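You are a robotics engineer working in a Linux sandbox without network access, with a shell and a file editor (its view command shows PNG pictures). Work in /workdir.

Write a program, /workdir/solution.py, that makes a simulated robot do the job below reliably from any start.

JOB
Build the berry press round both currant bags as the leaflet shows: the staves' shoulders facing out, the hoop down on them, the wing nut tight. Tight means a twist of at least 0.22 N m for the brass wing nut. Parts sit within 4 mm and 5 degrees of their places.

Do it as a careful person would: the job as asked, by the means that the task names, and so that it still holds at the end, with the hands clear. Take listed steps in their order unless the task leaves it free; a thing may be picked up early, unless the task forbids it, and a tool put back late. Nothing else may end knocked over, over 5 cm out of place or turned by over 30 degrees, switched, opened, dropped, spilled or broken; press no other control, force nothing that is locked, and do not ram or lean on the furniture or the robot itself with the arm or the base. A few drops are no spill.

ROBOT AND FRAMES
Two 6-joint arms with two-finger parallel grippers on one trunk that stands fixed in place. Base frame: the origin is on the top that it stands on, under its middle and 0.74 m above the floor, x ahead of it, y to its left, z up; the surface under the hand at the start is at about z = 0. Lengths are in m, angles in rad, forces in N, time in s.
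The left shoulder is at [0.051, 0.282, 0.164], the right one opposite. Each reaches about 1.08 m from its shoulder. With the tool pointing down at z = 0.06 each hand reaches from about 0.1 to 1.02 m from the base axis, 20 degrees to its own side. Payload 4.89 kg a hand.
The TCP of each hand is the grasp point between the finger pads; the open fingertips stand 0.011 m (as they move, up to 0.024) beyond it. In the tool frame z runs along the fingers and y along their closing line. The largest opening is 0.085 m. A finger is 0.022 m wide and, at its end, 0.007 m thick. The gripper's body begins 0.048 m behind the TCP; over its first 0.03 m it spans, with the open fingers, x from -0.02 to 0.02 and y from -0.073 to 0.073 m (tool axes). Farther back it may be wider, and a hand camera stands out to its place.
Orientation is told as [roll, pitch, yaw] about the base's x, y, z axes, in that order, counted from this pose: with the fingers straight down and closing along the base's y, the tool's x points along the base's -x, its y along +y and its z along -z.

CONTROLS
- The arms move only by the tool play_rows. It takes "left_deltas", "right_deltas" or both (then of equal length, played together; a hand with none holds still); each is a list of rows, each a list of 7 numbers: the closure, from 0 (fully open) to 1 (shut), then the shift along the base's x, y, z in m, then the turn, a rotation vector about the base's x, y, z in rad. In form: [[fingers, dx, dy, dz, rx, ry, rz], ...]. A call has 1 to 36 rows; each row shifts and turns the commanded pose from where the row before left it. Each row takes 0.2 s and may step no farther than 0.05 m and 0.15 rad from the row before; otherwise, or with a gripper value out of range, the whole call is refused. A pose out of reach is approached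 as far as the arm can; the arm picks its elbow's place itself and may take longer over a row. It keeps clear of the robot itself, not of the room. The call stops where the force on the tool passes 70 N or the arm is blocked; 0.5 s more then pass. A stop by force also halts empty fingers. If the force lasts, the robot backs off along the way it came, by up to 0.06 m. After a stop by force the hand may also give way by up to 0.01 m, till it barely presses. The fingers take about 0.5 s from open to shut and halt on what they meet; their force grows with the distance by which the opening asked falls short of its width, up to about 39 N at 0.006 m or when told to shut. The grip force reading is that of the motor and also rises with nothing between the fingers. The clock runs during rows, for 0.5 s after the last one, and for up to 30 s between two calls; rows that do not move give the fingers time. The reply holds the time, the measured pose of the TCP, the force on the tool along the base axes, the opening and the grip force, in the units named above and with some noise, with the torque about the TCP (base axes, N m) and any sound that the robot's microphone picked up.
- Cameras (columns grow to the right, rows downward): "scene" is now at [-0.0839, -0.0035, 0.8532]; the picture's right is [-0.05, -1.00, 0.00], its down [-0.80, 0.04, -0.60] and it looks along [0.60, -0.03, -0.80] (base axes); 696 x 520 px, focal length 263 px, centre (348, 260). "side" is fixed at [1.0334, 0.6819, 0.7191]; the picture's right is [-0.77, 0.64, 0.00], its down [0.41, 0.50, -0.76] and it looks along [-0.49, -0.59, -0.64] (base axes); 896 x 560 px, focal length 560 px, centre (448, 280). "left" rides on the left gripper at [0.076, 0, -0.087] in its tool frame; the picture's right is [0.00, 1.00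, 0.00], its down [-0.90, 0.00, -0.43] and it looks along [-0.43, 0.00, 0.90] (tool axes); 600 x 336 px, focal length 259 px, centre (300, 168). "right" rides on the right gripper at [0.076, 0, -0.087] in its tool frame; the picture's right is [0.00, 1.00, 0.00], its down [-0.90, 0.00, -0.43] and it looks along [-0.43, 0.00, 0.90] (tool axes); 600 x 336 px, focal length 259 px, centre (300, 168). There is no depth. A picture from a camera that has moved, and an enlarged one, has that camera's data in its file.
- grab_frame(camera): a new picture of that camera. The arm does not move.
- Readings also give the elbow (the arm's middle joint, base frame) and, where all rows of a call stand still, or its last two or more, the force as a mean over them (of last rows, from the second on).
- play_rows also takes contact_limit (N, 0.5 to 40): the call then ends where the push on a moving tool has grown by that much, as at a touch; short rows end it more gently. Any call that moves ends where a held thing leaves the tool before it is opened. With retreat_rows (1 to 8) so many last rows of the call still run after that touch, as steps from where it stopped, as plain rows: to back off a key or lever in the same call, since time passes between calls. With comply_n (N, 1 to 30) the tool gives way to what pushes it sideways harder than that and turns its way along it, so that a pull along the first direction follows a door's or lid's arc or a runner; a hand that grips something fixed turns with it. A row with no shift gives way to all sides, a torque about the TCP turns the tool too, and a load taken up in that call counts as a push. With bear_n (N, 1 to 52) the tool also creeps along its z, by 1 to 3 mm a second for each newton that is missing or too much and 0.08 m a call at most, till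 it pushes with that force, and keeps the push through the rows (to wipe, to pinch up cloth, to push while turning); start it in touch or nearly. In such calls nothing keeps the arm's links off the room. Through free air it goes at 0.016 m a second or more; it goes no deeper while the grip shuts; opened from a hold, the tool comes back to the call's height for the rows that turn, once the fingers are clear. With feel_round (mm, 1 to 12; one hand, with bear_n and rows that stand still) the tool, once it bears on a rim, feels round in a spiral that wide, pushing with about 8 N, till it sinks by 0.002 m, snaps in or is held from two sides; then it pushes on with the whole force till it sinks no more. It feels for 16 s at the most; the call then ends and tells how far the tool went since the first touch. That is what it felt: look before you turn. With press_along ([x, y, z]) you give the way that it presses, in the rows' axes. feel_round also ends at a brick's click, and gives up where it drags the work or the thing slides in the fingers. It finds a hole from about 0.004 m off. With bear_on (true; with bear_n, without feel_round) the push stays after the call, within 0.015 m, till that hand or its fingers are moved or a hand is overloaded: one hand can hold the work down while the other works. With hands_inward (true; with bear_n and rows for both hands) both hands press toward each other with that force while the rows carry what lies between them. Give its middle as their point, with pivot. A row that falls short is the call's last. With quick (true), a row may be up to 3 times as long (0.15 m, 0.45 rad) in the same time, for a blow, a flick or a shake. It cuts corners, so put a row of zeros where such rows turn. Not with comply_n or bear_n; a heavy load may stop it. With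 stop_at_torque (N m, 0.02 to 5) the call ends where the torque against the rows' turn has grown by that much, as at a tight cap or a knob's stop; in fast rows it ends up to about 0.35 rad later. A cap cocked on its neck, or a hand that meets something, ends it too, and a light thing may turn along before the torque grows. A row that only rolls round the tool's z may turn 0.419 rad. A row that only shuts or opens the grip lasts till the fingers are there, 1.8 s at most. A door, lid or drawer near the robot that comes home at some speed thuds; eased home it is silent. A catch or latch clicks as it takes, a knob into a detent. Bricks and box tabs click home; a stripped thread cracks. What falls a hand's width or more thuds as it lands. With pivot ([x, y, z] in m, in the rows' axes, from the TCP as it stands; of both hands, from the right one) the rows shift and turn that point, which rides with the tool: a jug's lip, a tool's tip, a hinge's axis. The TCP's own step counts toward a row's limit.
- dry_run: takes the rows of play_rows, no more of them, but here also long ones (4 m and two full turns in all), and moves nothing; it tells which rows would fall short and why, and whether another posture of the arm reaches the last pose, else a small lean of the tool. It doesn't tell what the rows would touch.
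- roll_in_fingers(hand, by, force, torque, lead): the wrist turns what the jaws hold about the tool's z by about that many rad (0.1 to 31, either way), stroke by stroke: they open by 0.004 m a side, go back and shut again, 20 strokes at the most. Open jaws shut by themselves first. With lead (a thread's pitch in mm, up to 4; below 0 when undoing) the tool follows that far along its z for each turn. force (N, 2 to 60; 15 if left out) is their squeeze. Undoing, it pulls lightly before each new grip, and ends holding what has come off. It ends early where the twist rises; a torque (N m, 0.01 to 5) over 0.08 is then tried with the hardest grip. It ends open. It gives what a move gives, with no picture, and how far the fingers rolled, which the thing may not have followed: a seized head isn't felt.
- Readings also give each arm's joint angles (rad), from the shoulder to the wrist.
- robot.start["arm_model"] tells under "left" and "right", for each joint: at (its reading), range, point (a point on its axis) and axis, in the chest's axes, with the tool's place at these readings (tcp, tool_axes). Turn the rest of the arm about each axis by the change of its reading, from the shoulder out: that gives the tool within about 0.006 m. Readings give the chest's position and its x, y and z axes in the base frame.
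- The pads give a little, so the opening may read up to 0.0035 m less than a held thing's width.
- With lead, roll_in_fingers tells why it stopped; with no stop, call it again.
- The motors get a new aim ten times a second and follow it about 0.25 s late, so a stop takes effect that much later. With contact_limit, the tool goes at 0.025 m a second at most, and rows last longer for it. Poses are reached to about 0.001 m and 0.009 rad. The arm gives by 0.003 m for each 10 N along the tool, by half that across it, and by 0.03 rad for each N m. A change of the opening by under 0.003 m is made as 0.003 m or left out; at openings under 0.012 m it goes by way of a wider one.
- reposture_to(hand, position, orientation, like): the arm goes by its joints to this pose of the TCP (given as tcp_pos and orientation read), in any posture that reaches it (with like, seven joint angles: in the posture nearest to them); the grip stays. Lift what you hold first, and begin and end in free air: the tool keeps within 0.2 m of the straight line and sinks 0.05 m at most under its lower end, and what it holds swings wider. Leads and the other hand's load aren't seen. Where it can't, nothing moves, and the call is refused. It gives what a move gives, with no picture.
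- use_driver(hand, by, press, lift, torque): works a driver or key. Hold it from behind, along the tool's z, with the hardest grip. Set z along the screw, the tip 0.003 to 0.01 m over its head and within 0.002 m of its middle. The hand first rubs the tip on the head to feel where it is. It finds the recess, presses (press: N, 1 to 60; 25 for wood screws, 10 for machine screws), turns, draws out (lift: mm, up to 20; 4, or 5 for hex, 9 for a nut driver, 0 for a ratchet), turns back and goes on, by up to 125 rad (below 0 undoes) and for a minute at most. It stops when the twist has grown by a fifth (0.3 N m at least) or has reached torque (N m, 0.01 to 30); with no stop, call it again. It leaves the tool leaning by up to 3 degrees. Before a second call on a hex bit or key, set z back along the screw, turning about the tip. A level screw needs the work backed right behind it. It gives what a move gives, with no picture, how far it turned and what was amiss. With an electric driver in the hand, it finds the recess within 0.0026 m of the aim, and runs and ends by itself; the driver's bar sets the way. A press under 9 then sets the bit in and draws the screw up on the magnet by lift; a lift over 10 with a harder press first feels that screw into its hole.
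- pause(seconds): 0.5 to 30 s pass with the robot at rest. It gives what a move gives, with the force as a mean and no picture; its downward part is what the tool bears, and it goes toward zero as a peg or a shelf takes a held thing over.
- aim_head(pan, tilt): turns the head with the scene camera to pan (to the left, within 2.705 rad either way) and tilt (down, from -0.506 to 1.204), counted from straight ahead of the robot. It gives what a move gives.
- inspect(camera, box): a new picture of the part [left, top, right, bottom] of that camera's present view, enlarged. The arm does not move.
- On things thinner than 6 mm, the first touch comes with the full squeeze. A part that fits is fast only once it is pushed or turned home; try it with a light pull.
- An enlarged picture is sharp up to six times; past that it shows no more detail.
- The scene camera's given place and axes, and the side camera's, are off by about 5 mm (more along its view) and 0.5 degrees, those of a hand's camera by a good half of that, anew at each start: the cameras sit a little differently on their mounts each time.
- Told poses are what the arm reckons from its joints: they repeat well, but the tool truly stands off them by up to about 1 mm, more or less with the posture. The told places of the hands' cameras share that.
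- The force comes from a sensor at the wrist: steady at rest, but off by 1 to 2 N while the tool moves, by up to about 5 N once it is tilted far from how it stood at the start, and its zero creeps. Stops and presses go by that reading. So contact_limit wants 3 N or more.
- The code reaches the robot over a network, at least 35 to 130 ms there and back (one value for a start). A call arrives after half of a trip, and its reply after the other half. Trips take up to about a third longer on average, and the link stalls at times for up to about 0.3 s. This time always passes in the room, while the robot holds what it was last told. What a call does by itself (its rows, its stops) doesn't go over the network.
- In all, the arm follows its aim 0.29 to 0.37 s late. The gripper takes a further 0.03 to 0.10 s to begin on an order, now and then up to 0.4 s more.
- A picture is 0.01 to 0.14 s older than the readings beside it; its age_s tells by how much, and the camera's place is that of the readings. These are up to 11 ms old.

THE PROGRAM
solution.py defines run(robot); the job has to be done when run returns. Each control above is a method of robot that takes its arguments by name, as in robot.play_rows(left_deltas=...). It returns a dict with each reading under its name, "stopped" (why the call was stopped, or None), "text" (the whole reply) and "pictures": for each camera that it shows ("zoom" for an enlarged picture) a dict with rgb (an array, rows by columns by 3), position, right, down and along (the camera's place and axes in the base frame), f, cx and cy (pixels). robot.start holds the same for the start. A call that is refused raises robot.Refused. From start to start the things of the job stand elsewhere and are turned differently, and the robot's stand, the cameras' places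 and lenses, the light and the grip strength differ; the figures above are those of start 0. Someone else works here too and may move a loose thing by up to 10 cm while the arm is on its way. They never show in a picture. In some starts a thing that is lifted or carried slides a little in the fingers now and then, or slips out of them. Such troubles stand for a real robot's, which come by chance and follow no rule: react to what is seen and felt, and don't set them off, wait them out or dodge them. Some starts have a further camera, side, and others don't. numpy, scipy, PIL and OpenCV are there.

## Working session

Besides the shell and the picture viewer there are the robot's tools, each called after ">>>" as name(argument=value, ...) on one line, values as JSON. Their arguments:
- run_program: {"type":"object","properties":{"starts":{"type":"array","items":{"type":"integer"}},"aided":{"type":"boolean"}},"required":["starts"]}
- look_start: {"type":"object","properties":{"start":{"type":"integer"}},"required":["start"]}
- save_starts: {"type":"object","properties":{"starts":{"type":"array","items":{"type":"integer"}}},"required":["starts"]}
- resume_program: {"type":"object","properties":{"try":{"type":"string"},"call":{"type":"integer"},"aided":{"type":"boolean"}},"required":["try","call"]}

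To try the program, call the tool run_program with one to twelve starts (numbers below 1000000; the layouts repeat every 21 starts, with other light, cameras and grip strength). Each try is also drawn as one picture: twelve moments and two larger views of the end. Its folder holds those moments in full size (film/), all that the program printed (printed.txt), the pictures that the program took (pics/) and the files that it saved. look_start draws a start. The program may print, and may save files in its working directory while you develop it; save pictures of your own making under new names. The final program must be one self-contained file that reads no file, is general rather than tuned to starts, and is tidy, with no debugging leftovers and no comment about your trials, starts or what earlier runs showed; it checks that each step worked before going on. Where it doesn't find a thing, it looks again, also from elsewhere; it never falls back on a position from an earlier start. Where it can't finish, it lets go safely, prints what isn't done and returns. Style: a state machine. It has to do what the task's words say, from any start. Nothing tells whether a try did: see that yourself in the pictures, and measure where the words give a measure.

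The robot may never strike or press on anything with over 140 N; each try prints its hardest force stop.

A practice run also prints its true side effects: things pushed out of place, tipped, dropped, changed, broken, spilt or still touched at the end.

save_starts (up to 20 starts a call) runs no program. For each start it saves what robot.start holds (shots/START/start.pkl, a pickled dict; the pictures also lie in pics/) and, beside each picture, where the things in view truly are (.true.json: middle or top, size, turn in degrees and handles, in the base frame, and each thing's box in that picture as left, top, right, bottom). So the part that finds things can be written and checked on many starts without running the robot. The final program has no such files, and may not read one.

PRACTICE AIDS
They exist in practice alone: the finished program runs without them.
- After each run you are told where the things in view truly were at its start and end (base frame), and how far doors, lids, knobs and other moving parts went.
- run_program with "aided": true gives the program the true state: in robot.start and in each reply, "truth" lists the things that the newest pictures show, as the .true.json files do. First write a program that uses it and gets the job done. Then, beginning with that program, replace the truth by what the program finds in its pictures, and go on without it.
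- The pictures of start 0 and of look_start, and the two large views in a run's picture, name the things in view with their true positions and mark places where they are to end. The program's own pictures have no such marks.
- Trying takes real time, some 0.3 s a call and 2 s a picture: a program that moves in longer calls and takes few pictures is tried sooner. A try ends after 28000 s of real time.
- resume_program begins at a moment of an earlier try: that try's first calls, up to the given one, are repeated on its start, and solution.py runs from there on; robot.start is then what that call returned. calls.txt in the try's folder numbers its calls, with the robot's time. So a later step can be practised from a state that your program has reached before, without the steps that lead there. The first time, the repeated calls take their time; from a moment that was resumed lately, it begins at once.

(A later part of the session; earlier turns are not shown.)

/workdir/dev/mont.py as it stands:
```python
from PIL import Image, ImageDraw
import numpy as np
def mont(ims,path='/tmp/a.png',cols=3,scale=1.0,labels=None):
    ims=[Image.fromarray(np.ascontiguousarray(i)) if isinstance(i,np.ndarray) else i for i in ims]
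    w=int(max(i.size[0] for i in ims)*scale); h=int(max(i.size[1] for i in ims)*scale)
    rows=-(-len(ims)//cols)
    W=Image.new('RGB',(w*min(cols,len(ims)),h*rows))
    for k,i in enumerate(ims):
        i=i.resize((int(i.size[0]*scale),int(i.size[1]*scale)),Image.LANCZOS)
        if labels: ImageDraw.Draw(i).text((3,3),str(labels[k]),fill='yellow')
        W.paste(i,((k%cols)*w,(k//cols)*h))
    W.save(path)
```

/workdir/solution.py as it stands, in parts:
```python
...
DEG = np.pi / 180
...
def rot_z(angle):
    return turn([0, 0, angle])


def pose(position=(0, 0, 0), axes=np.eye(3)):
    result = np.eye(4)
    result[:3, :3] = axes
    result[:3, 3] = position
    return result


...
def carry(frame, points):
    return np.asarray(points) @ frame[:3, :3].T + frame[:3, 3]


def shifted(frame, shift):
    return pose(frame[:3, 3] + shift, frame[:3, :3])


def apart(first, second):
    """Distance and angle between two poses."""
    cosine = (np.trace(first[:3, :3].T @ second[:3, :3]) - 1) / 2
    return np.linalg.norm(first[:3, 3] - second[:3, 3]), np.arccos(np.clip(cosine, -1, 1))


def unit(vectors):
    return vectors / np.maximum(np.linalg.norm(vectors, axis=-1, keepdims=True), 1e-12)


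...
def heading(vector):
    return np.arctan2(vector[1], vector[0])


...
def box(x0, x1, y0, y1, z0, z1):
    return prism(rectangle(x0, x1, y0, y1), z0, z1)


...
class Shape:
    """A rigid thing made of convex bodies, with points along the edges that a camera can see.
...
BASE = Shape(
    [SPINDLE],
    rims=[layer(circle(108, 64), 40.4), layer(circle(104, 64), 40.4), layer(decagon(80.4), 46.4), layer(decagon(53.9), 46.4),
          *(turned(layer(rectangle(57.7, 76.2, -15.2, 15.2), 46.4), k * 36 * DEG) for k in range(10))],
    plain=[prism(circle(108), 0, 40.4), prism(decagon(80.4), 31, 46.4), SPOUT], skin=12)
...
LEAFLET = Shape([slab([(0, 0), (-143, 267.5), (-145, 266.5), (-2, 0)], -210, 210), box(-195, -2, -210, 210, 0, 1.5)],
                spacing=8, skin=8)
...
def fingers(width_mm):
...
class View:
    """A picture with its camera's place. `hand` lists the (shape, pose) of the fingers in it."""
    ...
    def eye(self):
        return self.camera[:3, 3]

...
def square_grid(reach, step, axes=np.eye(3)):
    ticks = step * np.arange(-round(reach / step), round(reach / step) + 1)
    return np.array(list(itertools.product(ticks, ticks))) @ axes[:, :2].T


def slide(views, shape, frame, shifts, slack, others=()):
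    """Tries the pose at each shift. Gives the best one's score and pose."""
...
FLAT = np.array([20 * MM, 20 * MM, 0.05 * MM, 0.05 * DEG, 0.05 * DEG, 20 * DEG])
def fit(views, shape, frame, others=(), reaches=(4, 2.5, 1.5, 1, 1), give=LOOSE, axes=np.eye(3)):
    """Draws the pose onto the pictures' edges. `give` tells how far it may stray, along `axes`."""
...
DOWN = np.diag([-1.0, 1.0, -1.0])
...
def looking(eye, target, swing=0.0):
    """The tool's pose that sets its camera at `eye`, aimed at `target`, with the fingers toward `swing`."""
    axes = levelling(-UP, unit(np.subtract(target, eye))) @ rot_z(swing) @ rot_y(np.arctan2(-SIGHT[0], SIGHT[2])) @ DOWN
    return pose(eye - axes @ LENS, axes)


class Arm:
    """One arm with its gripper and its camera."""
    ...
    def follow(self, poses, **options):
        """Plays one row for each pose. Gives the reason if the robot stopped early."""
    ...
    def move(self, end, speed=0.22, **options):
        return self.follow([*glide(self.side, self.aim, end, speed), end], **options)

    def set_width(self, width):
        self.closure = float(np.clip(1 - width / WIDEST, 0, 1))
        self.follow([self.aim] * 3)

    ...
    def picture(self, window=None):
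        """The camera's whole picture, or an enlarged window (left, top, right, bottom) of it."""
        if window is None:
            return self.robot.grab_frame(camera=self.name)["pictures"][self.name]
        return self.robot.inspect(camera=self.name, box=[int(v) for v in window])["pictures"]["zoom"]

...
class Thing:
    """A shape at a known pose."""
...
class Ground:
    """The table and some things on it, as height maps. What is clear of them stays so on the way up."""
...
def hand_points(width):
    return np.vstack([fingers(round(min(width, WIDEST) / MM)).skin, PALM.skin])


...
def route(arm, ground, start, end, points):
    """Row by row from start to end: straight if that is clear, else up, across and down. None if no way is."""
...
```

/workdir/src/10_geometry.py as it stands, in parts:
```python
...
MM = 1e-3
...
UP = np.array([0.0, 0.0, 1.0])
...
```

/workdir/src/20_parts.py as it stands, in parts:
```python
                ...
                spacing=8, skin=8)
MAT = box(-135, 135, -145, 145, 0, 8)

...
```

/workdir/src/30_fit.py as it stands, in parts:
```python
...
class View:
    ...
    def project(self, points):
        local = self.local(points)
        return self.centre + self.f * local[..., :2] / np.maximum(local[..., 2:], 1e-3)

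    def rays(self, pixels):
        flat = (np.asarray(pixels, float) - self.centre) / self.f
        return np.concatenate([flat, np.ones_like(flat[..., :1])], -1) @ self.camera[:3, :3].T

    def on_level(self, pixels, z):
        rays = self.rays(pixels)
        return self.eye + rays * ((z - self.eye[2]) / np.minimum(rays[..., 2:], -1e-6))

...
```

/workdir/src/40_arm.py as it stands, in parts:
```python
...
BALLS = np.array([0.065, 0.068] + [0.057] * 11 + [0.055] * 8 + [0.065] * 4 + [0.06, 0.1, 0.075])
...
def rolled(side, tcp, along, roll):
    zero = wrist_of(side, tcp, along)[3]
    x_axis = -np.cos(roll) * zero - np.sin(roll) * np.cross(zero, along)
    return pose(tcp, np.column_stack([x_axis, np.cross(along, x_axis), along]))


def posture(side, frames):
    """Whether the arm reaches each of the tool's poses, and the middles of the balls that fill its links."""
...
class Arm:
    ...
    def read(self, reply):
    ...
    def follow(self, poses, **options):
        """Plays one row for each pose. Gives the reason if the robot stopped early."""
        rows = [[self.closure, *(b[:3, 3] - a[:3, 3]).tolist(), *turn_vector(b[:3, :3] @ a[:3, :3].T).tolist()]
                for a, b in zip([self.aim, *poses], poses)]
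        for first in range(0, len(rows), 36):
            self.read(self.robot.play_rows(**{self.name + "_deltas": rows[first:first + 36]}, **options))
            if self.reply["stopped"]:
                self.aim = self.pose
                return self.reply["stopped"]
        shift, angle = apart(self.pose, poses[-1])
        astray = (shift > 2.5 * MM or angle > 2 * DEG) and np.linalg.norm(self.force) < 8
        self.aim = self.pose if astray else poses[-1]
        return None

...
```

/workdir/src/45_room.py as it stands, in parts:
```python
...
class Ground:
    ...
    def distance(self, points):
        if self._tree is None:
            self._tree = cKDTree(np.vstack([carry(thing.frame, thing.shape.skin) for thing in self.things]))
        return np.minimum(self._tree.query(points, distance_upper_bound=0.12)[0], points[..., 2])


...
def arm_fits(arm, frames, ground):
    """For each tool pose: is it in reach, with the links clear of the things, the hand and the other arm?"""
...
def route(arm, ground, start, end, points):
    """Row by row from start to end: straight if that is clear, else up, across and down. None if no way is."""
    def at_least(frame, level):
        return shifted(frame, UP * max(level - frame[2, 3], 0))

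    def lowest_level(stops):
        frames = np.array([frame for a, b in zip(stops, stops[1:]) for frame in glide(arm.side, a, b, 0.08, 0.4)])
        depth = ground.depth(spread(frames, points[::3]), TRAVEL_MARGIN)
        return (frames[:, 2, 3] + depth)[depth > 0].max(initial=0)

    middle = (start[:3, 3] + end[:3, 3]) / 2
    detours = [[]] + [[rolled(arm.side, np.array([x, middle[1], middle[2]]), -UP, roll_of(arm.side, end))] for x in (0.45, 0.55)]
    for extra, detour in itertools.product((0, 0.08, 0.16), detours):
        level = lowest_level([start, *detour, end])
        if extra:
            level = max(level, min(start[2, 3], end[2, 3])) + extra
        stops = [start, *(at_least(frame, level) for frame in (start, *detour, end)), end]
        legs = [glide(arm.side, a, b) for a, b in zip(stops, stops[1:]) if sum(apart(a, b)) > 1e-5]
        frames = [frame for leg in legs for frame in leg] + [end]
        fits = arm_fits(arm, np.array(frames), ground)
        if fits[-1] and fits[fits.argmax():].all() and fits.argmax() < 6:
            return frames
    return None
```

```bash
cd /workdir; cat > dev/collect.py <<'E'


import pickle
def mosaic(arm):
    tiles = [[arm.picture((u, v, u + 250, v + 140)) for u in (50, 300)] for v in (0, 140)]
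    return dict(tiles[0][0], rgb=np.vstack([np.hstack([tile["rgb"] for tile in row]) for row in tiles]))

def run(robot):
    L, R = Arm(robot, "left"), Arm(robot, "right")
    L.other, R.other = R, L
    out = {}
    v = View(robot.start["pictures"]["scene"])
    sc, F = max((slide([v], LEAFLET, pose([0.27, 0, 0], rot_z(a * DEG)), square_grid(0.15, 0.005), 0.004) for a in range(-20, 21, 2)), key=lambda t: t[0])
    F = fit([v], LEAFLET, F, reaches=(8, 5, 3, 3), give=FLAT)
    leaf = Thing(LEAFLET, F)
    unknown = Thing(Shape([box(300, 750, -700, 700, 0, 200)], spacing=200, skin=30), np.eye(4))
    ground = Ground([leaf, unknown])
    def go(a, p, g=None):
        r = route(a, g or ground, a.aim, p, hand_points(a.width))
        if r is None: print("no route", a.name, p[:3, 3]); return False
        st = a.follow(r)
        if st or apart(a.pose, p)[0] > 0.002: print("TROUBLE", st, a.pose[:3, 3] - p[:3, 3])
        return True
    for a in (L, R):
        go(a, pose([0.40, 0.26 * a.side, 0.42], DOWN))
    off = carry(F, [-0.115, 0, 0.215])[1]
    if abs(off) > 0.012:
        a = R if off > 0 else L
        shift = -off / F[1, 1] * F[:3, 1]
        down = unit(F[:3, :3] @ [143, 0, -267.5])
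        z = np.cos(10 * DEG) * down - a.side * np.sin(10 * DEG) * F[:3, 1]
        y = a.side * unit(np.cross(down, F[:3, 1]))
        g = pose(carry(F, [-0.144, a.side * 0.17, 0.267]) + 0.005 * down, np.column_stack([np.cross(y, z), y, z]))
        a.set_width(0.05)
        if go(a, shifted(g, -0.07 * down)):
            out["leafview"] = a.picture()
            a.move(g, 0.08); f0 = a.force
            a.set_width(0); a.follow([a.aim] * 2)
            w, f1 = a.width, a.force
            st = a.move(shifted(g, shift), 0.05); f2 = a.force
            a.set_width(0.04)
            a.move(shifted(a.aim, -0.07 * down), 0.1)
            v = View(robot.grab_frame(camera="scene")["pictures"]["scene"])
            sc2, F2 = slide([v], LEAFLET, shifted(F, shift), square_grid(0.05, 0.003), 0.003)
            F2 = fit([v], LEAFLET, F2, reaches=(5, 3, 3), give=FLAT)
            print("leaflet", round(off, 3), "w", w, f0, f1, f2, st, "err", np.round(F2[:2, 3] - F[:2, 3] - shift[:2], 4), round((heading(F2[:, 0]) - heading(F[:, 0])) / DEG, 1), round(sc2, 2))
            leaf.frame = F2
            ground = Ground([leaf, unknown])
        a.set_width(1)
    out["leaflet"] = leaf.frame
    park = lambda a: go(a, pose([0.30, 0.55 * a.side, 0.48], DOWN))
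    park(L); park(R)
    for a in (R, L):
        s = a.side
        rec = out[a.name] = dict(survey=[], base=[])
        for ex, ey, ty in ((0.44, 0.56, 0.42), (0.30, 0.33, 0.32), (0.44, 0.30, 0.30), (0.57, 0.33, 0.32), (0.44, 0.04, 0.18)):
            if go(a, looking(np.array([ex, s * ey, 0.50]), [0.56, s * ty, 0.0])):
                rec["survey"].append(dict(pose=a.pose, pic=mosaic(a)))
        if a is R:
            vs = [View(r["pic"], hand=[(fingers(85), r["pose"])]) for r in rec["survey"][-3:]]
            sc, B = max((slide(vs, BASE, pose([0.48, 0, 0], rot_z(y * DEG)), square_grid(0.16, 0.004), 0.004) for y in range(0, 36, 6)), key=lambda t: t[0])
            print("base", round(sc, 2), B[:2, 3])
        m = B[:3, 3] + [0, 0, 0.04]
        for dx, dy, swing in ((0, 0, 0), (-0.13, 0, 0), (0, 0.14 * s, -1.5 * s), (0.12, 0, -2.6 * s), (0, -0.11 * s, 1.4 * s), (0.08, 0.1 * s, 0)):
            if go(a, looking(m + [dx, dy, 0.35], m + [0, 0, 0.02], swing)):
                rec["base"].append(dict(pose=a.pose, pic=a.picture((125, 70, 475, 266))))
        park(a)
    out["scene"] = robot.grab_frame(camera="scene")["pictures"]["scene"]
    pickle.dump(out, open("survey.pkl", "wb"))
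E
cat src/*.py dev/collect.py > solution.py
```

```text
(no output)
```

>>> run_program(starts=[17,18])

```text
start 17: the program ran to its end; ended at 122 s after 92 calls; force stops 0; side effects: none; picture: runs/009_start17/film.png
truly, at the start (base frame, m): red press base middle [0.472, 0.1, 0.099], turned 90.0 degrees; oak press stave middle [0.305, -0.348, 0.009], turned 71.0 degrees; oak press stave middle [0.643, -0.045, 0.048], turned 100.0 degrees; oak press stave middle [0.347, -0.195, 0.048], turned -166.0 degrees; oak press stave middle [0.402, -0.149, 0.056], turned -180.0 degrees; oak press stave middle [0.402, -0.093, 0.056], turned -180.0 degrees; oak press stave middle [0.543, -0.241, 0.056], turned -53.0 degrees; oak press stave middle [0.577, -0.011, 0.009], turned -89.0 degrees; oak press stave middle [0.344, -0.072, 0.048], turned -139.0 degrees; oak press stave middle [0.467, -0.149, 0.056], turned 0.0 degrees; oak press stave middle [0.467, -0.093, 0.056], turned 0.0 degrees; muslin currant bag middle [0.557, -0.157, 0.043], turned 109.0 degrees; half-round press board middle [0.647, 0.545, 0.022], turned -118.0 degrees; dark press block middle [0.498, 0.539, 0.02], turned 157.0 degrees; muslin currant bag middle [0.564, -0.322, 0.043], turned -151.0 degrees; half-round press board middle [0.609, 0.333, 0.022], turned -90.0 degrees
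truly, at the end (base frame, m): red press base middle [0.472, 0.1, 0.099], turned 90.0 degrees; oak press stave middle [0.305, -0.348, 0.009], turned 71.0 degrees; oak press stave middle [0.643, -0.045, 0.048], turned 100.0 degrees; oak press stave middle [0.347, -0.195, 0.048], turned -166.0 degrees; oak press stave middle [0.402, -0.149, 0.056], turned -180.0 degrees; oak press stave middle [0.402, -0.093, 0.056], turned -180.0 degrees; oak press stave middle [0.543, -0.241, 0.056], turned -53.0 degrees; oak press stave middle [0.577, -0.011, 0.009], turned -89.0 degrees; oak press stave middle [0.344, -0.072, 0.048], turned -139.0 degrees; oak press stave middle [0.467, -0.149, 0.056], turned 0.0 degrees; oak press stave middle [0.467, -0.093, 0.056], turned 0.0 degrees; muslin currant bag middle [0.557, -0.157, 0.043], turned 109.0 degrees; half-round press board middle [0.647, 0.545, 0.022], turned -118.0 degrees; dark press block middle [0.498, 0.539, 0.02], turned 157.0 degrees; muslin currant bag middle [0.564, -0.322, 0.043], turned -151.0 degrees; half-round press board middle [0.609, 0.333, 0.022], turned -90.0 degrees
leaflet 0.125 w 0.0032 [-1.1  0.1  0.3] [-1.3 -0.3  1.1] [-1.   0.5  1.9] None err [ 0.0087 -0.0047] 0.4 0.77
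base 0.83 [0.46 0.1 ]
TROUBLE None [ 4.02558404e-04 -2.28076923e-03 -7.31484477e-05]
TROUBLE None [ 0.00121999 -0.0030729   0.00057493]
TROUBLE None [0.00131999 0.0021729  0.00077493]

start 18: the program ran to its end; ended at 115 s after 92 calls; force stops 0; side effects: none; picture: runs/009_start18/film.png
truly, at the start (base frame, m): red press base middle [0.451, -0.069, 0.099], turned 84.0 degrees; oak press stave middle [0.503, -0.465, 0.056], turned -165.0 degrees; oak press stave middle [0.309, -0.454, 0.015], turned 93.0 degrees; oak press stave middle [0.402, -0.355, 0.056], turned -180.0 degrees; oak press stave middle [0.402, -0.299, 0.056], turned -180.0 degrees; oak press stave middle [0.365, -0.243, 0.048], turned 170.0 degrees; oak press stave middle [0.623, -0.491, 0.056], turned -77.0 degrees; oak press stave middle [0.622, -0.433, 0.056], turned 96.0 degrees; oak press stave middle [0.346, -0.314, 0.048], turned 93.0 degrees; oak press stave middle [0.467, -0.299, 0.056], turned 0.0 degrees; oak press stave middle [0.467, -0.243, 0.056], turned 0.0 degrees; muslin currant bag middle [0.659, -0.246, 0.041], turned -166.0 degrees; half-round press board middle [0.652, 0.404, 0.019], turned -47.0 degrees; dark press block middle [0.511, 0.399, 0.02], turned -93.0 degrees; muslin currant bag middle [0.55, -0.295, 0.043], turned 77.0 degrees; half-round press board middle [0.619, 0.168, 0.022], turned -97.0 degrees
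truly, at the end (base frame, m): red press base middle [0.451, -0.069, 0.099], turned 84.0 degrees; oak press stave middle [0.503, -0.465, 0.056], turned -165.0 degrees; oak press stave middle [0.309, -0.454, 0.015], turned 93.0 degrees; oak press stave middle [0.402, -0.355, 0.056], turned -180.0 degrees; oak press stave middle [0.402, -0.299, 0.056], turned -180.0 degrees; oak press stave middle [0.365, -0.243, 0.048], turned 170.0 degrees; oak press stave middle [0.623, -0.491, 0.056], turned -77.0 degrees; oak press stave middle [0.622, -0.433, 0.056], turned 96.0 degrees; oak press stave middle [0.346, -0.314, 0.048], turned 93.0 degrees; oak press stave middle [0.467, -0.299, 0.056], turned 0.0 degrees; oak press stave middle [0.467, -0.243, 0.056], turned 0.0 degrees; muslin currant bag middle [0.659, -0.246, 0.041], turned -166.0 degrees; half-round press board middle [0.652, 0.404, 0.019], turned -47.0 degrees; dark press block middle [0.511, 0.399, 0.02], turned -93.0 degrees; muslin currant bag middle [0.55, -0.295, 0.043], turned 77.0 degrees; half-round press board middle [0.619, 0.168, 0.022], turned -97.0 degrees
leaflet -0.104 w 0.0031 [-0.2  0.4  0.6] [ 0.3 -0.2  0.5] [ 0.7 -0.9  0.6] None err [ 0.0019 -0.0011] -0.6 0.68
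TROUBLE stopped in row 7 (left hand): the arm was blocked (upper arm on something outside); the commanded pose is now the measured one [-0.1373 -0.3492 -0.1432]
base 0.92 [ 0.44  -0.072]
TROUBLE None [ 0.00121999 -0.0022729   0.00037493]
TROUBLE stopped in row 2 (left hand): the arm was blocked (upper arm on something outside); the commanded pose is now the measured one [-0.32940649 -0.32891811 -0.06630222]
TROUBLE stopped in row 3 (left hand): the arm was blocked (upper arm on something outside); the commanded pose is now the measured one [-0.2087866  -0.1233607  -0.07842867]
TROUBLE None [0.00111999 0.0018729  0.00057493]
TROUBLE None [0.00130262 0.00105935 0.0011493 ]
```

```bash
cd /workdir; head -20 runs/009_start18/calls.txt | cut -c1-250; cat > /tmp/t.py <<'E'
exec(open('/workdir/dev/lib.py').read())
from PIL import Image
fs=sorted(glob.glob('/workdir/runs/009_start18/film/*.png'))
mont([np.array(Image.open(fs[i]).convert('RGB'))[:,60:580] for i in (0,1,2,3,7,11)],cols=3,scale=1,labels=[fs[i][-9:] for i in (0,1,2,3,7,11)])
S=pickle.load(open('/workdir/runs/009_start18/survey.pkl','rb')); print(S['leaflet'])
E
python /tmp/t.py
```

```text
1 3.4 s play_rows
2 5.5 s play_rows
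3 7.0 s play_rows
4 11.3 s play_rows
5 11.4 s grab_frame
6 13.7 s play_rows
7 15.6 s play_rows
8 16.7 s play_rows
9 20.2 s play_rows
10 21.7 s play_rows
11 23.8 s play_rows
12 23.9 s grab_frame
13 25.7 s play_rows
14 28.0 s play_rows
15 30.9 s play_rows
16 33.2 s play_rows
17 33.3 s inspect
18 33.4 s inspect
19 33.6 s inspect
20 33.7 s inspect
[[ 1.     -0.005  -0.0004  0.2592]
 [ 0.005   1.     -0.0001  0.0006]
 [ 0.0004  0.0001  1.      0.    ]
 [ 0.      0.      0.      1.    ]]
```

View /tmp/a.png

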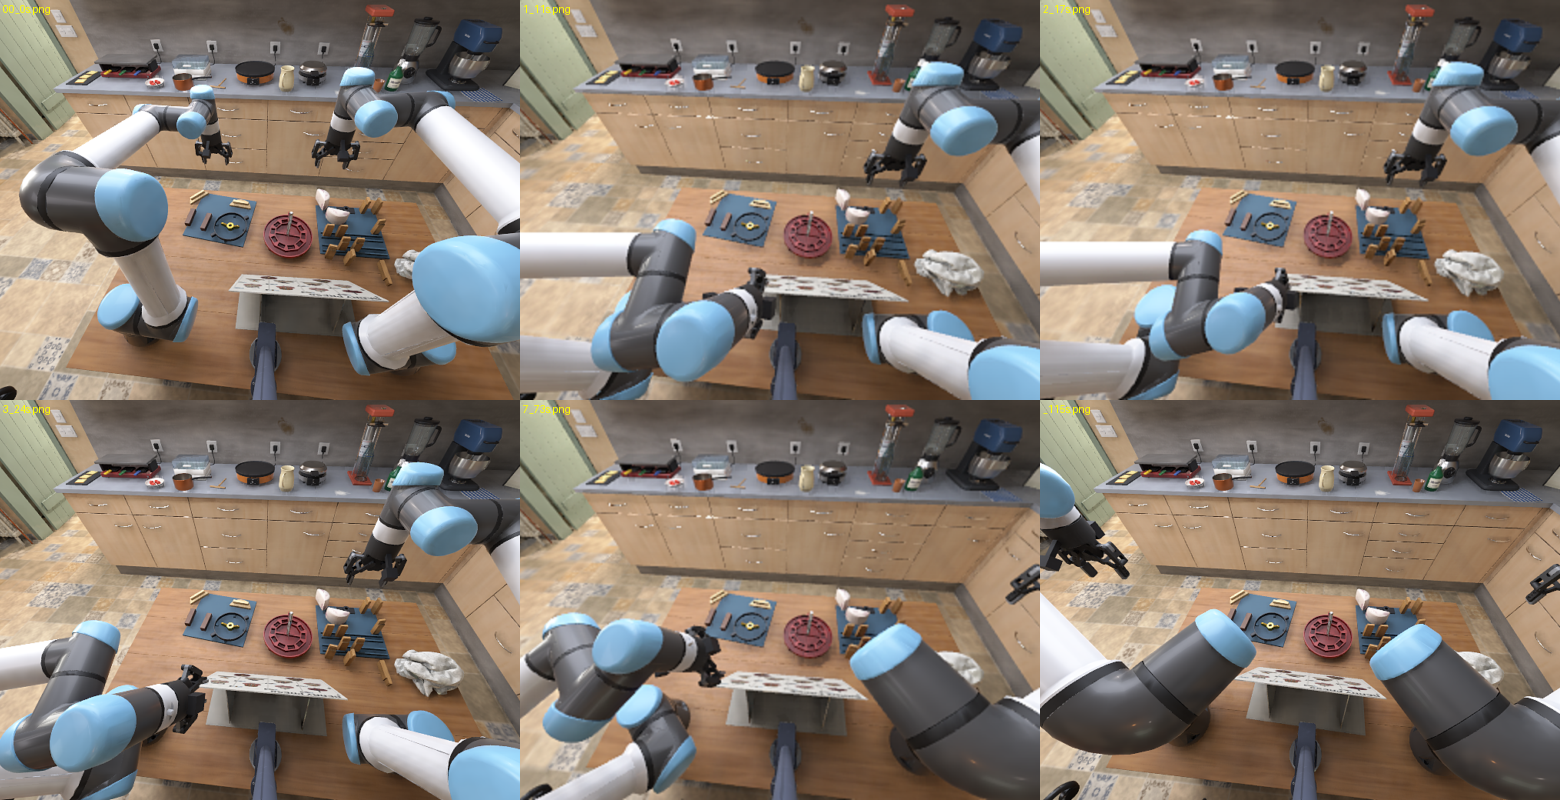

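```bash
cd /workdir; cat > /tmp/t.py <<'E'
exec(open('/workdir/dev/lib.py').read())
down=unit(np.array([143,0,-267.5])); z=np.cos(10*DEG)*down-np.sin(10*DEG)*np.array([0,1,0])
for tcp,zt in (([0.12,0.17,0.263],z),([0.087,0.17,0.325],z),([0.163,0.2008,0.337],unit(z*0.9-0.1*UP))):
    ok,b=posture(1,rolled(1,np.array(tcp),zt,0)[None]); print(ok,b[0,[0,1,12,13,20,22,24]])
s=pickle.load(open('/workdir/shots/18/start.pkl','rb'))
ims=[pickle.load(open(f'/workdir/shots/{k}/start.pkl','rb'))['pictures']['side']['rgb'] for k in (18,5)]
mont(ims,cols=2,scale=0.9)
E
python /tmp/t.py; ls runs/009_start18
```

```text
[ True] [[-0.0375  0.3755  0.164 ]
 [-0.0765  0.3577  0.164 ]
 [-0.1973  0.6512  0.447 ]
 [-0.0717  0.7085  0.447 ]
 [ 0.091   0.352   0.4357]
 [-0.0309  0.2964  0.4357]
 [ 0.0076  0.212   0.4732]]
[ True] [[-0.0439  0.3936  0.164 ]
 [-0.0854  0.383   0.164 ]
 [-0.1488  0.6807  0.4608]
 [-0.015   0.7148  0.4608]
 [ 0.0811  0.3372  0.5042]
 [-0.0488  0.3042  0.5042]
 [-0.0254  0.212   0.5352]]
[ True] [[-0.0117  0.3403  0.164 ]
 [-0.0404  0.3085  0.164 ]
 [-0.2906  0.55    0.4087]
 [-0.1982  0.6525  0.4087]
 [ 0.0831  0.3992  0.5103]
 [-0.0066  0.2996  0.5103]
 [ 0.0607  0.2391  0.5529]]
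calls.txt
film
film.png
pics
printed.txt
solution.py
survey.pkl
```

View /tmp/a.png

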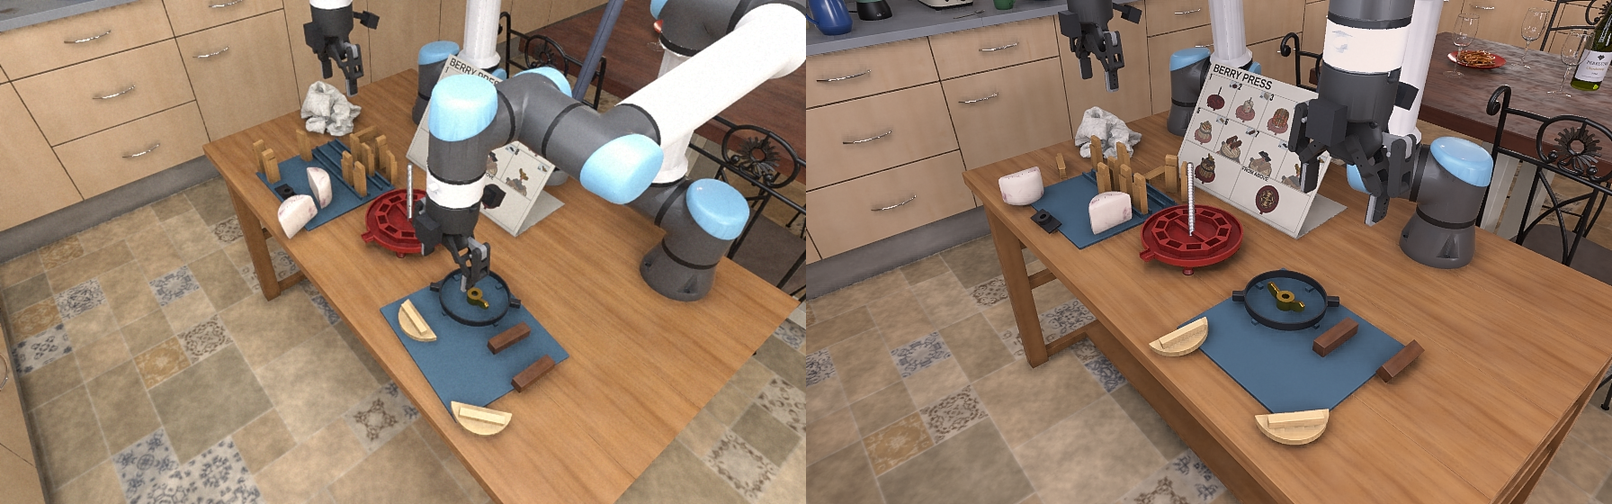

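```bash
cd /workdir
cat > /tmp/t.py <<'E'
exec(open('/workdir/dev/lib.py').read())
s=pickle.load(open('/workdir/shots/0/start.pkl','rb')); side=View(s['pictures']['side'])
for p in ([622,100],[645,10]):
    r=side.rays(p); print(side.eye+r*(-side.eye[1]/r[1]))
ims=[]
for k in (0,5,18,7,3,11):
    v=View(pickle.load(open(f'/workdir/shots/{k}/start.pkl','rb'))['pictures']['side']); im=v.rgb.copy()
    for x,col in ((-0.1,(0,255,0)),(-0.2,(255,0,0))):
        for z in (0,0.1,0.2,0.3):
            a,b=v.project(np.array([[x,0.1,z],[x,0.7,z]])).astype(int); cv2.line(im,tuple(a),tuple(b),col,1)
    ims.append(im[:330,480:])
mont(ims,cols=3,scale=1.2)
E
python /tmp/t.py
```

```text
[-0.0387  0.      0.2207]
[-0.0545  0.      0.4045]
```

View /tmp/a.png

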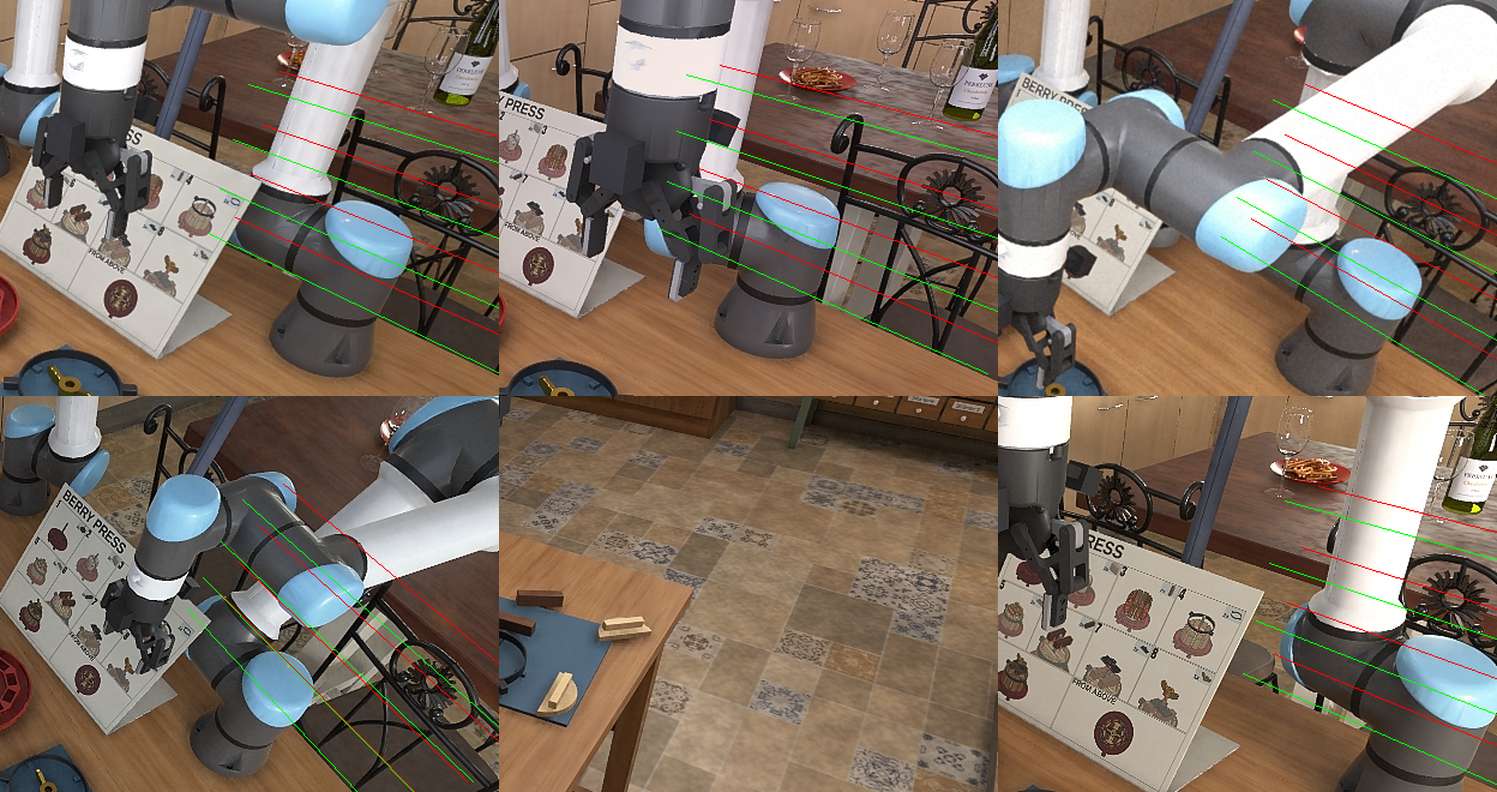

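```bash
cd /workdir; cat > /tmp/t.py <<'E'
exec(open('/workdir/dev/lib.py').read())
def tri(obs):
    A=0;b=0
    for v,p in obs:
        d=unit(v.rays(p)); M=np.eye(3)-np.outer(d,d); A=A+M; b=b+M@v.eye
    X=np.linalg.solve(A,b); return X,[np.round(v.project(X)-p) for v,p in obs]
V={k:View(pickle.load(open(f'/workdir/shots/{k}/start.pkl','rb'))['pictures']['side']) for k in (0,5,18,7,11)}
for k in V: print(k,V[k].eye)
c=lambda x,y,i:[480+(x-499*(i%3))/1.2,(y-396*(i//3))/1.2]
print('sun',tri([(V[0],c(433,190,0)),(V[5],c(947,193,1)),(V[18],c(1440,197,2)),(V[7],c(428,676,3)),(V[11],c(1450,598,5))]))
print('scroll',tri([(V[0],c(356,110,0)),(V[5],c(853,115,1))]))
print('other scroll',tri([(V[0],c(215,77,0)),(V[11],c(1192,480,5)),(V[18],c(1221,95,2))]))
E
python /tmp/t.py
```

```text
0 [1.0334 0.6819 0.7191]
5 [1.0433 0.8466 0.6821]
18 [0.9897 0.623  0.8495]
7 [0.782  0.6583 1.0084]
11 [1.0353 0.6399 0.6975]
sun (array([-0.1403,  0.4495,  0.2293]), [array([18., -2.]), array([-52., -20.]), array([23., 21.]), array([-40., -24.]), array([71., 14.])])
scroll (array([-1.6898, -0.2525, -0.2366]), [array([ 7., -4.]), array([-6.,  4.])])
other scroll (array([0.1529, 0.1394, 0.3919]), [array([-19.,  -8.]), array([28.,  1.]), array([-5.,  6.])])
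```

```bash
cd /workdir; cat > solution.py <<'E'
import pickle
def run(robot):
    out = {}
    for pan in (2.0, -2.0):
        robot.aim_head(pan=pan, tilt=1.15)
        out[pan] = robot.grab_frame(camera="scene")["pictures"]["scene"]
    out["side"] = robot.grab_frame(camera="side")["pictures"]["side"]
    pickle.dump(out, open("back.pkl", "wb"))
E
```

```text
(no output)
```

>>> run_program(starts=[5])

```text
start 5: the program ran to its end; ended at 6 s after 5 calls; force stops 0; side effects: none; picture: runs/010_start5/film.png
truly, at the start (base frame, m): red press base middle [0.464, 0.081, 0.099], turned 92.0 degrees; oak press stave middle [0.503, -0.418, 0.015], turned -21.0 degrees; oak press stave middle [0.402, -0.261, 0.056], turned -180.0 degrees; oak press stave middle [0.342, -0.083, 0.048], turned 132.0 degrees; oak press stave middle [0.326, -0.221, 0.009], turned -39.0 degrees; oak press stave middle [0.343, -0.137, 0.048], turned 31.0 degrees; oak press stave middle [0.437, -0.336, 0.056], turned 0.0 degrees; oak press stave middle [0.502, -0.191, 0.056], turned 3.0 degrees; oak press stave middle [0.467, -0.205, 0.056], turned 0.0 degrees; oak press stave middle [0.467, -0.149, 0.056], turned 0.0 degrees; oak press stave middle [0.467, -0.093, 0.056], turned 0.0 degrees; muslin currant bag middle [0.552, -0.1, 0.043], turned -178.0 degrees; half-round press board middle [0.634, 0.547, 0.022], turned -34.0 degrees; dark press block middle [0.409, 0.568, 0.016], turned -90.0 degrees; muslin currant bag middle [0.645, -0.313, 0.043], turned 0.0 degrees; half-round press board middle [0.649, 0.304, 0.02], turned -11.0 degrees
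truly, at the end (base frame, m): red press base middle [0.464, 0.081, 0.099], turned 92.0 degrees; oak press stave middle [0.503, -0.418, 0.015], turned -21.0 degrees; oak press stave middle [0.402, -0.261, 0.056], turned -180.0 degrees; oak press stave middle [0.342, -0.083, 0.048], turned 132.0 degrees; oak press stave middle [0.326, -0.221, 0.009], turned -39.0 degrees; oak press stave middle [0.343, -0.137, 0.048], turned 31.0 degrees; oak press stave middle [0.437, -0.336, 0.056], turned 0.0 degrees; oak press stave middle [0.502, -0.191, 0.056], turned 3.0 degrees; oak press stave middle [0.467, -0.205, 0.056], turned 0.0 degrees; oak press stave middle [0.467, -0.149, 0.056], turned 0.0 degrees; oak press stave middle [0.467, -0.093, 0.056], turned 0.0 degrees; muslin currant bag middle [0.552, -0.1, 0.043], turned -178.0 degrees; half-round press board middle [0.634, 0.547, 0.022], turned -34.0 degrees; dark press block middle [0.409, 0.568, 0.016], turned -90.0 degrees; muslin currant bag middle [0.645, -0.313, 0.043], turned 0.0 degrees; half-round press board middle [0.649, 0.304, 0.02], turned -11.0 degrees
```

```bash
cd /workdir; cat > /tmp/t.py <<'E'
exec(open('/workdir/dev/lib.py').read())
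S=pickle.load(open(sorted(glob.glob('/workdir/runs/*_start5/back.pkl'))[-1],'rb'))
mont([S[2.0]['rgb'],S['side']['rgb'][:520,200:]],cols=2)
E
python /tmp/t.py
```

```text
(no output)
```

View /tmp/a.png

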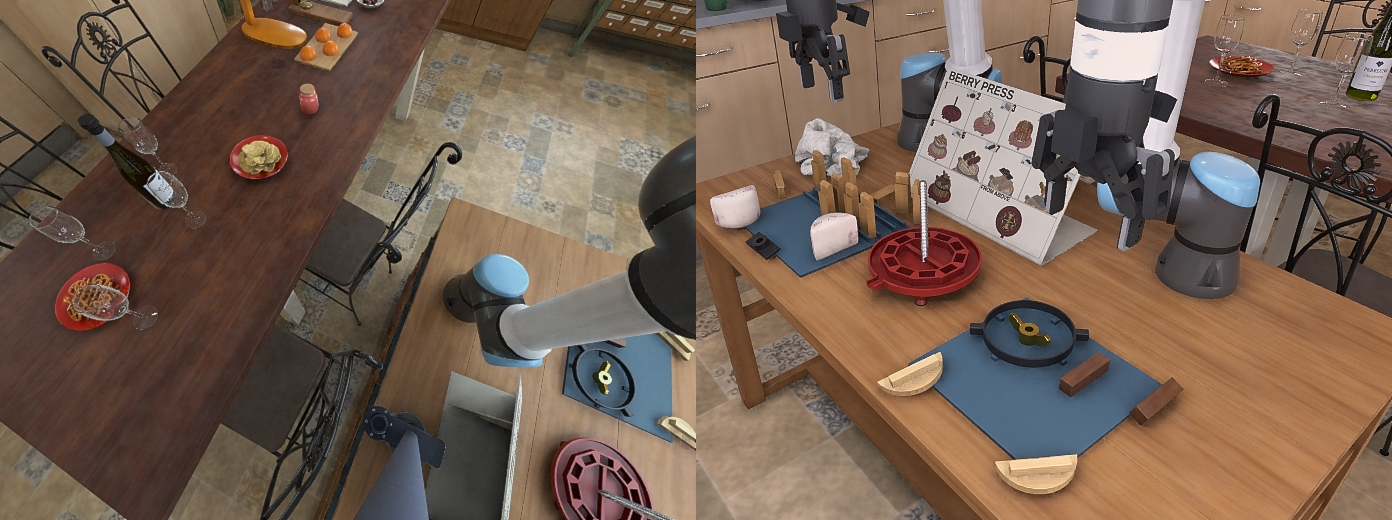

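```bash
cd /workdir; cat > /tmp/t.py <<'E'
exec(open('/workdir/dev/lib.py').read())
S=pickle.load(open(sorted(glob.glob('/workdir/runs/*_start5/back.pkl'))[-1],'rb'))
def tri(obs):
    A=0;b=0
    for v,p in obs:
        d=unit(v.rays(p)); M=np.eye(3)-np.outer(d,d); A=A+M; b=b+M@v.eye
    X=np.linalg.solve(A,b); return X,[np.round(v.project(X)-p) for v,p in obs]
a,b=View(S[2.0]),View(S['side'])
print(tri([(a,[396,254]),(b,[774,97])]))
print(tri([(a,[415,198]),(b,[862,160])]))
print(a.on_level([[455,147],[396,254],[370,360]],0.27))
E
python /tmp/t.py
```

```text
(array([-0.1996,  0.3502,  0.2702]), [array([-0., -2.]), array([-3.,  1.])])
(array([-0.2071,  0.547 ,  0.21  ]), [array([0., 4.]), array([ 6., -2.])])
[[-0.1644  0.7177  0.27  ]
 [-0.1974  0.3454  0.27  ]
 [-0.1635  0.112   0.27  ]]
```

```bash
cd /workdir
python - <<'E'
s=open('src/20_parts.py').read()
s=s.replace('''MAT = box(''','''BEHIND = Shape([box(-200, -175, -900, 900, 100, 280), box(-90, -40, -20, 20, 100, 850)], spacing=500, skin=15)
MAT = box(''')
open('src/20_parts.py','w').write(s)
s=open('src/45_room.py').read()
s=s.replace("for frame in leg] + [end]","for frame in leg] + [end, end]")
open('src/45_room.py','w').write(s)
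s=open('src/40_arm.py').read()
s=s.replace("shift > 2.5 * MM or angle > 2 * DEG","shift > 4 * MM or angle > 2.5 * DEG")
open('src/40_arm.py','w').write(s)
s=open('dev/collect.py').read()
s=s.replace("Ground([leaf, unknown])","Ground([leaf, unknown, Thing(BEHIND, np.eye(4))])")
a=s.index("        z = np.cos(10"); b=s.index("        a.set_width(0.05)")
s=s[:a]+'''        y = a.side * unit(np.cross(down, F[:3, 1]))
        cands = []
        behind = Ground([Thing(BEHIND, np.eye(4))])
        for along in np.arange(0.0, 0.191, 0.01):
            for lean in (-30, -20, -10, 0, 10):
                z = np.cos(lean * DEG) * down - a.side * np.sin(lean * DEG) * F[:3, 1]
                g = pose(carry(F, [-0.144, a.side * along, 0.267]) + 0.005 * down, np.column_stack([np.cross(y, z), y, z]))
                fr = np.array([shifted(g, s1 * shift - s2 * down) for s1 in (0, 1) for s2 in (0, 0.06)])
                if arm_fits(a, fr, behind).all():
                    cands.append(((behind.distance(posture(a.side, fr)[1]) - BALLS).min() - abs(lean) * 1e-4, along, lean, g))
        room, along, lean, g = max(cands, key=lambda c: c[0])
        print(len(cands), round(room, 3), along, lean)
'''+s[b:]
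s=s.replace("-0.07 * down","-0.06 * down").replace("        a.set_width(1)\n","        a.set_width(1)\n        go(a, pose([0.40, 0.26 * a.side, 0.42], DOWN))\n")
s=s.replace("[0.30, 0.55 * a.side, 0.48]","[0.34, 0.56 * a.side, 0.48]")
open('dev/collect.py','w').write(s)
E
cat src/*.py dev/collect.py > solution.py
```

```text
(no output)
```

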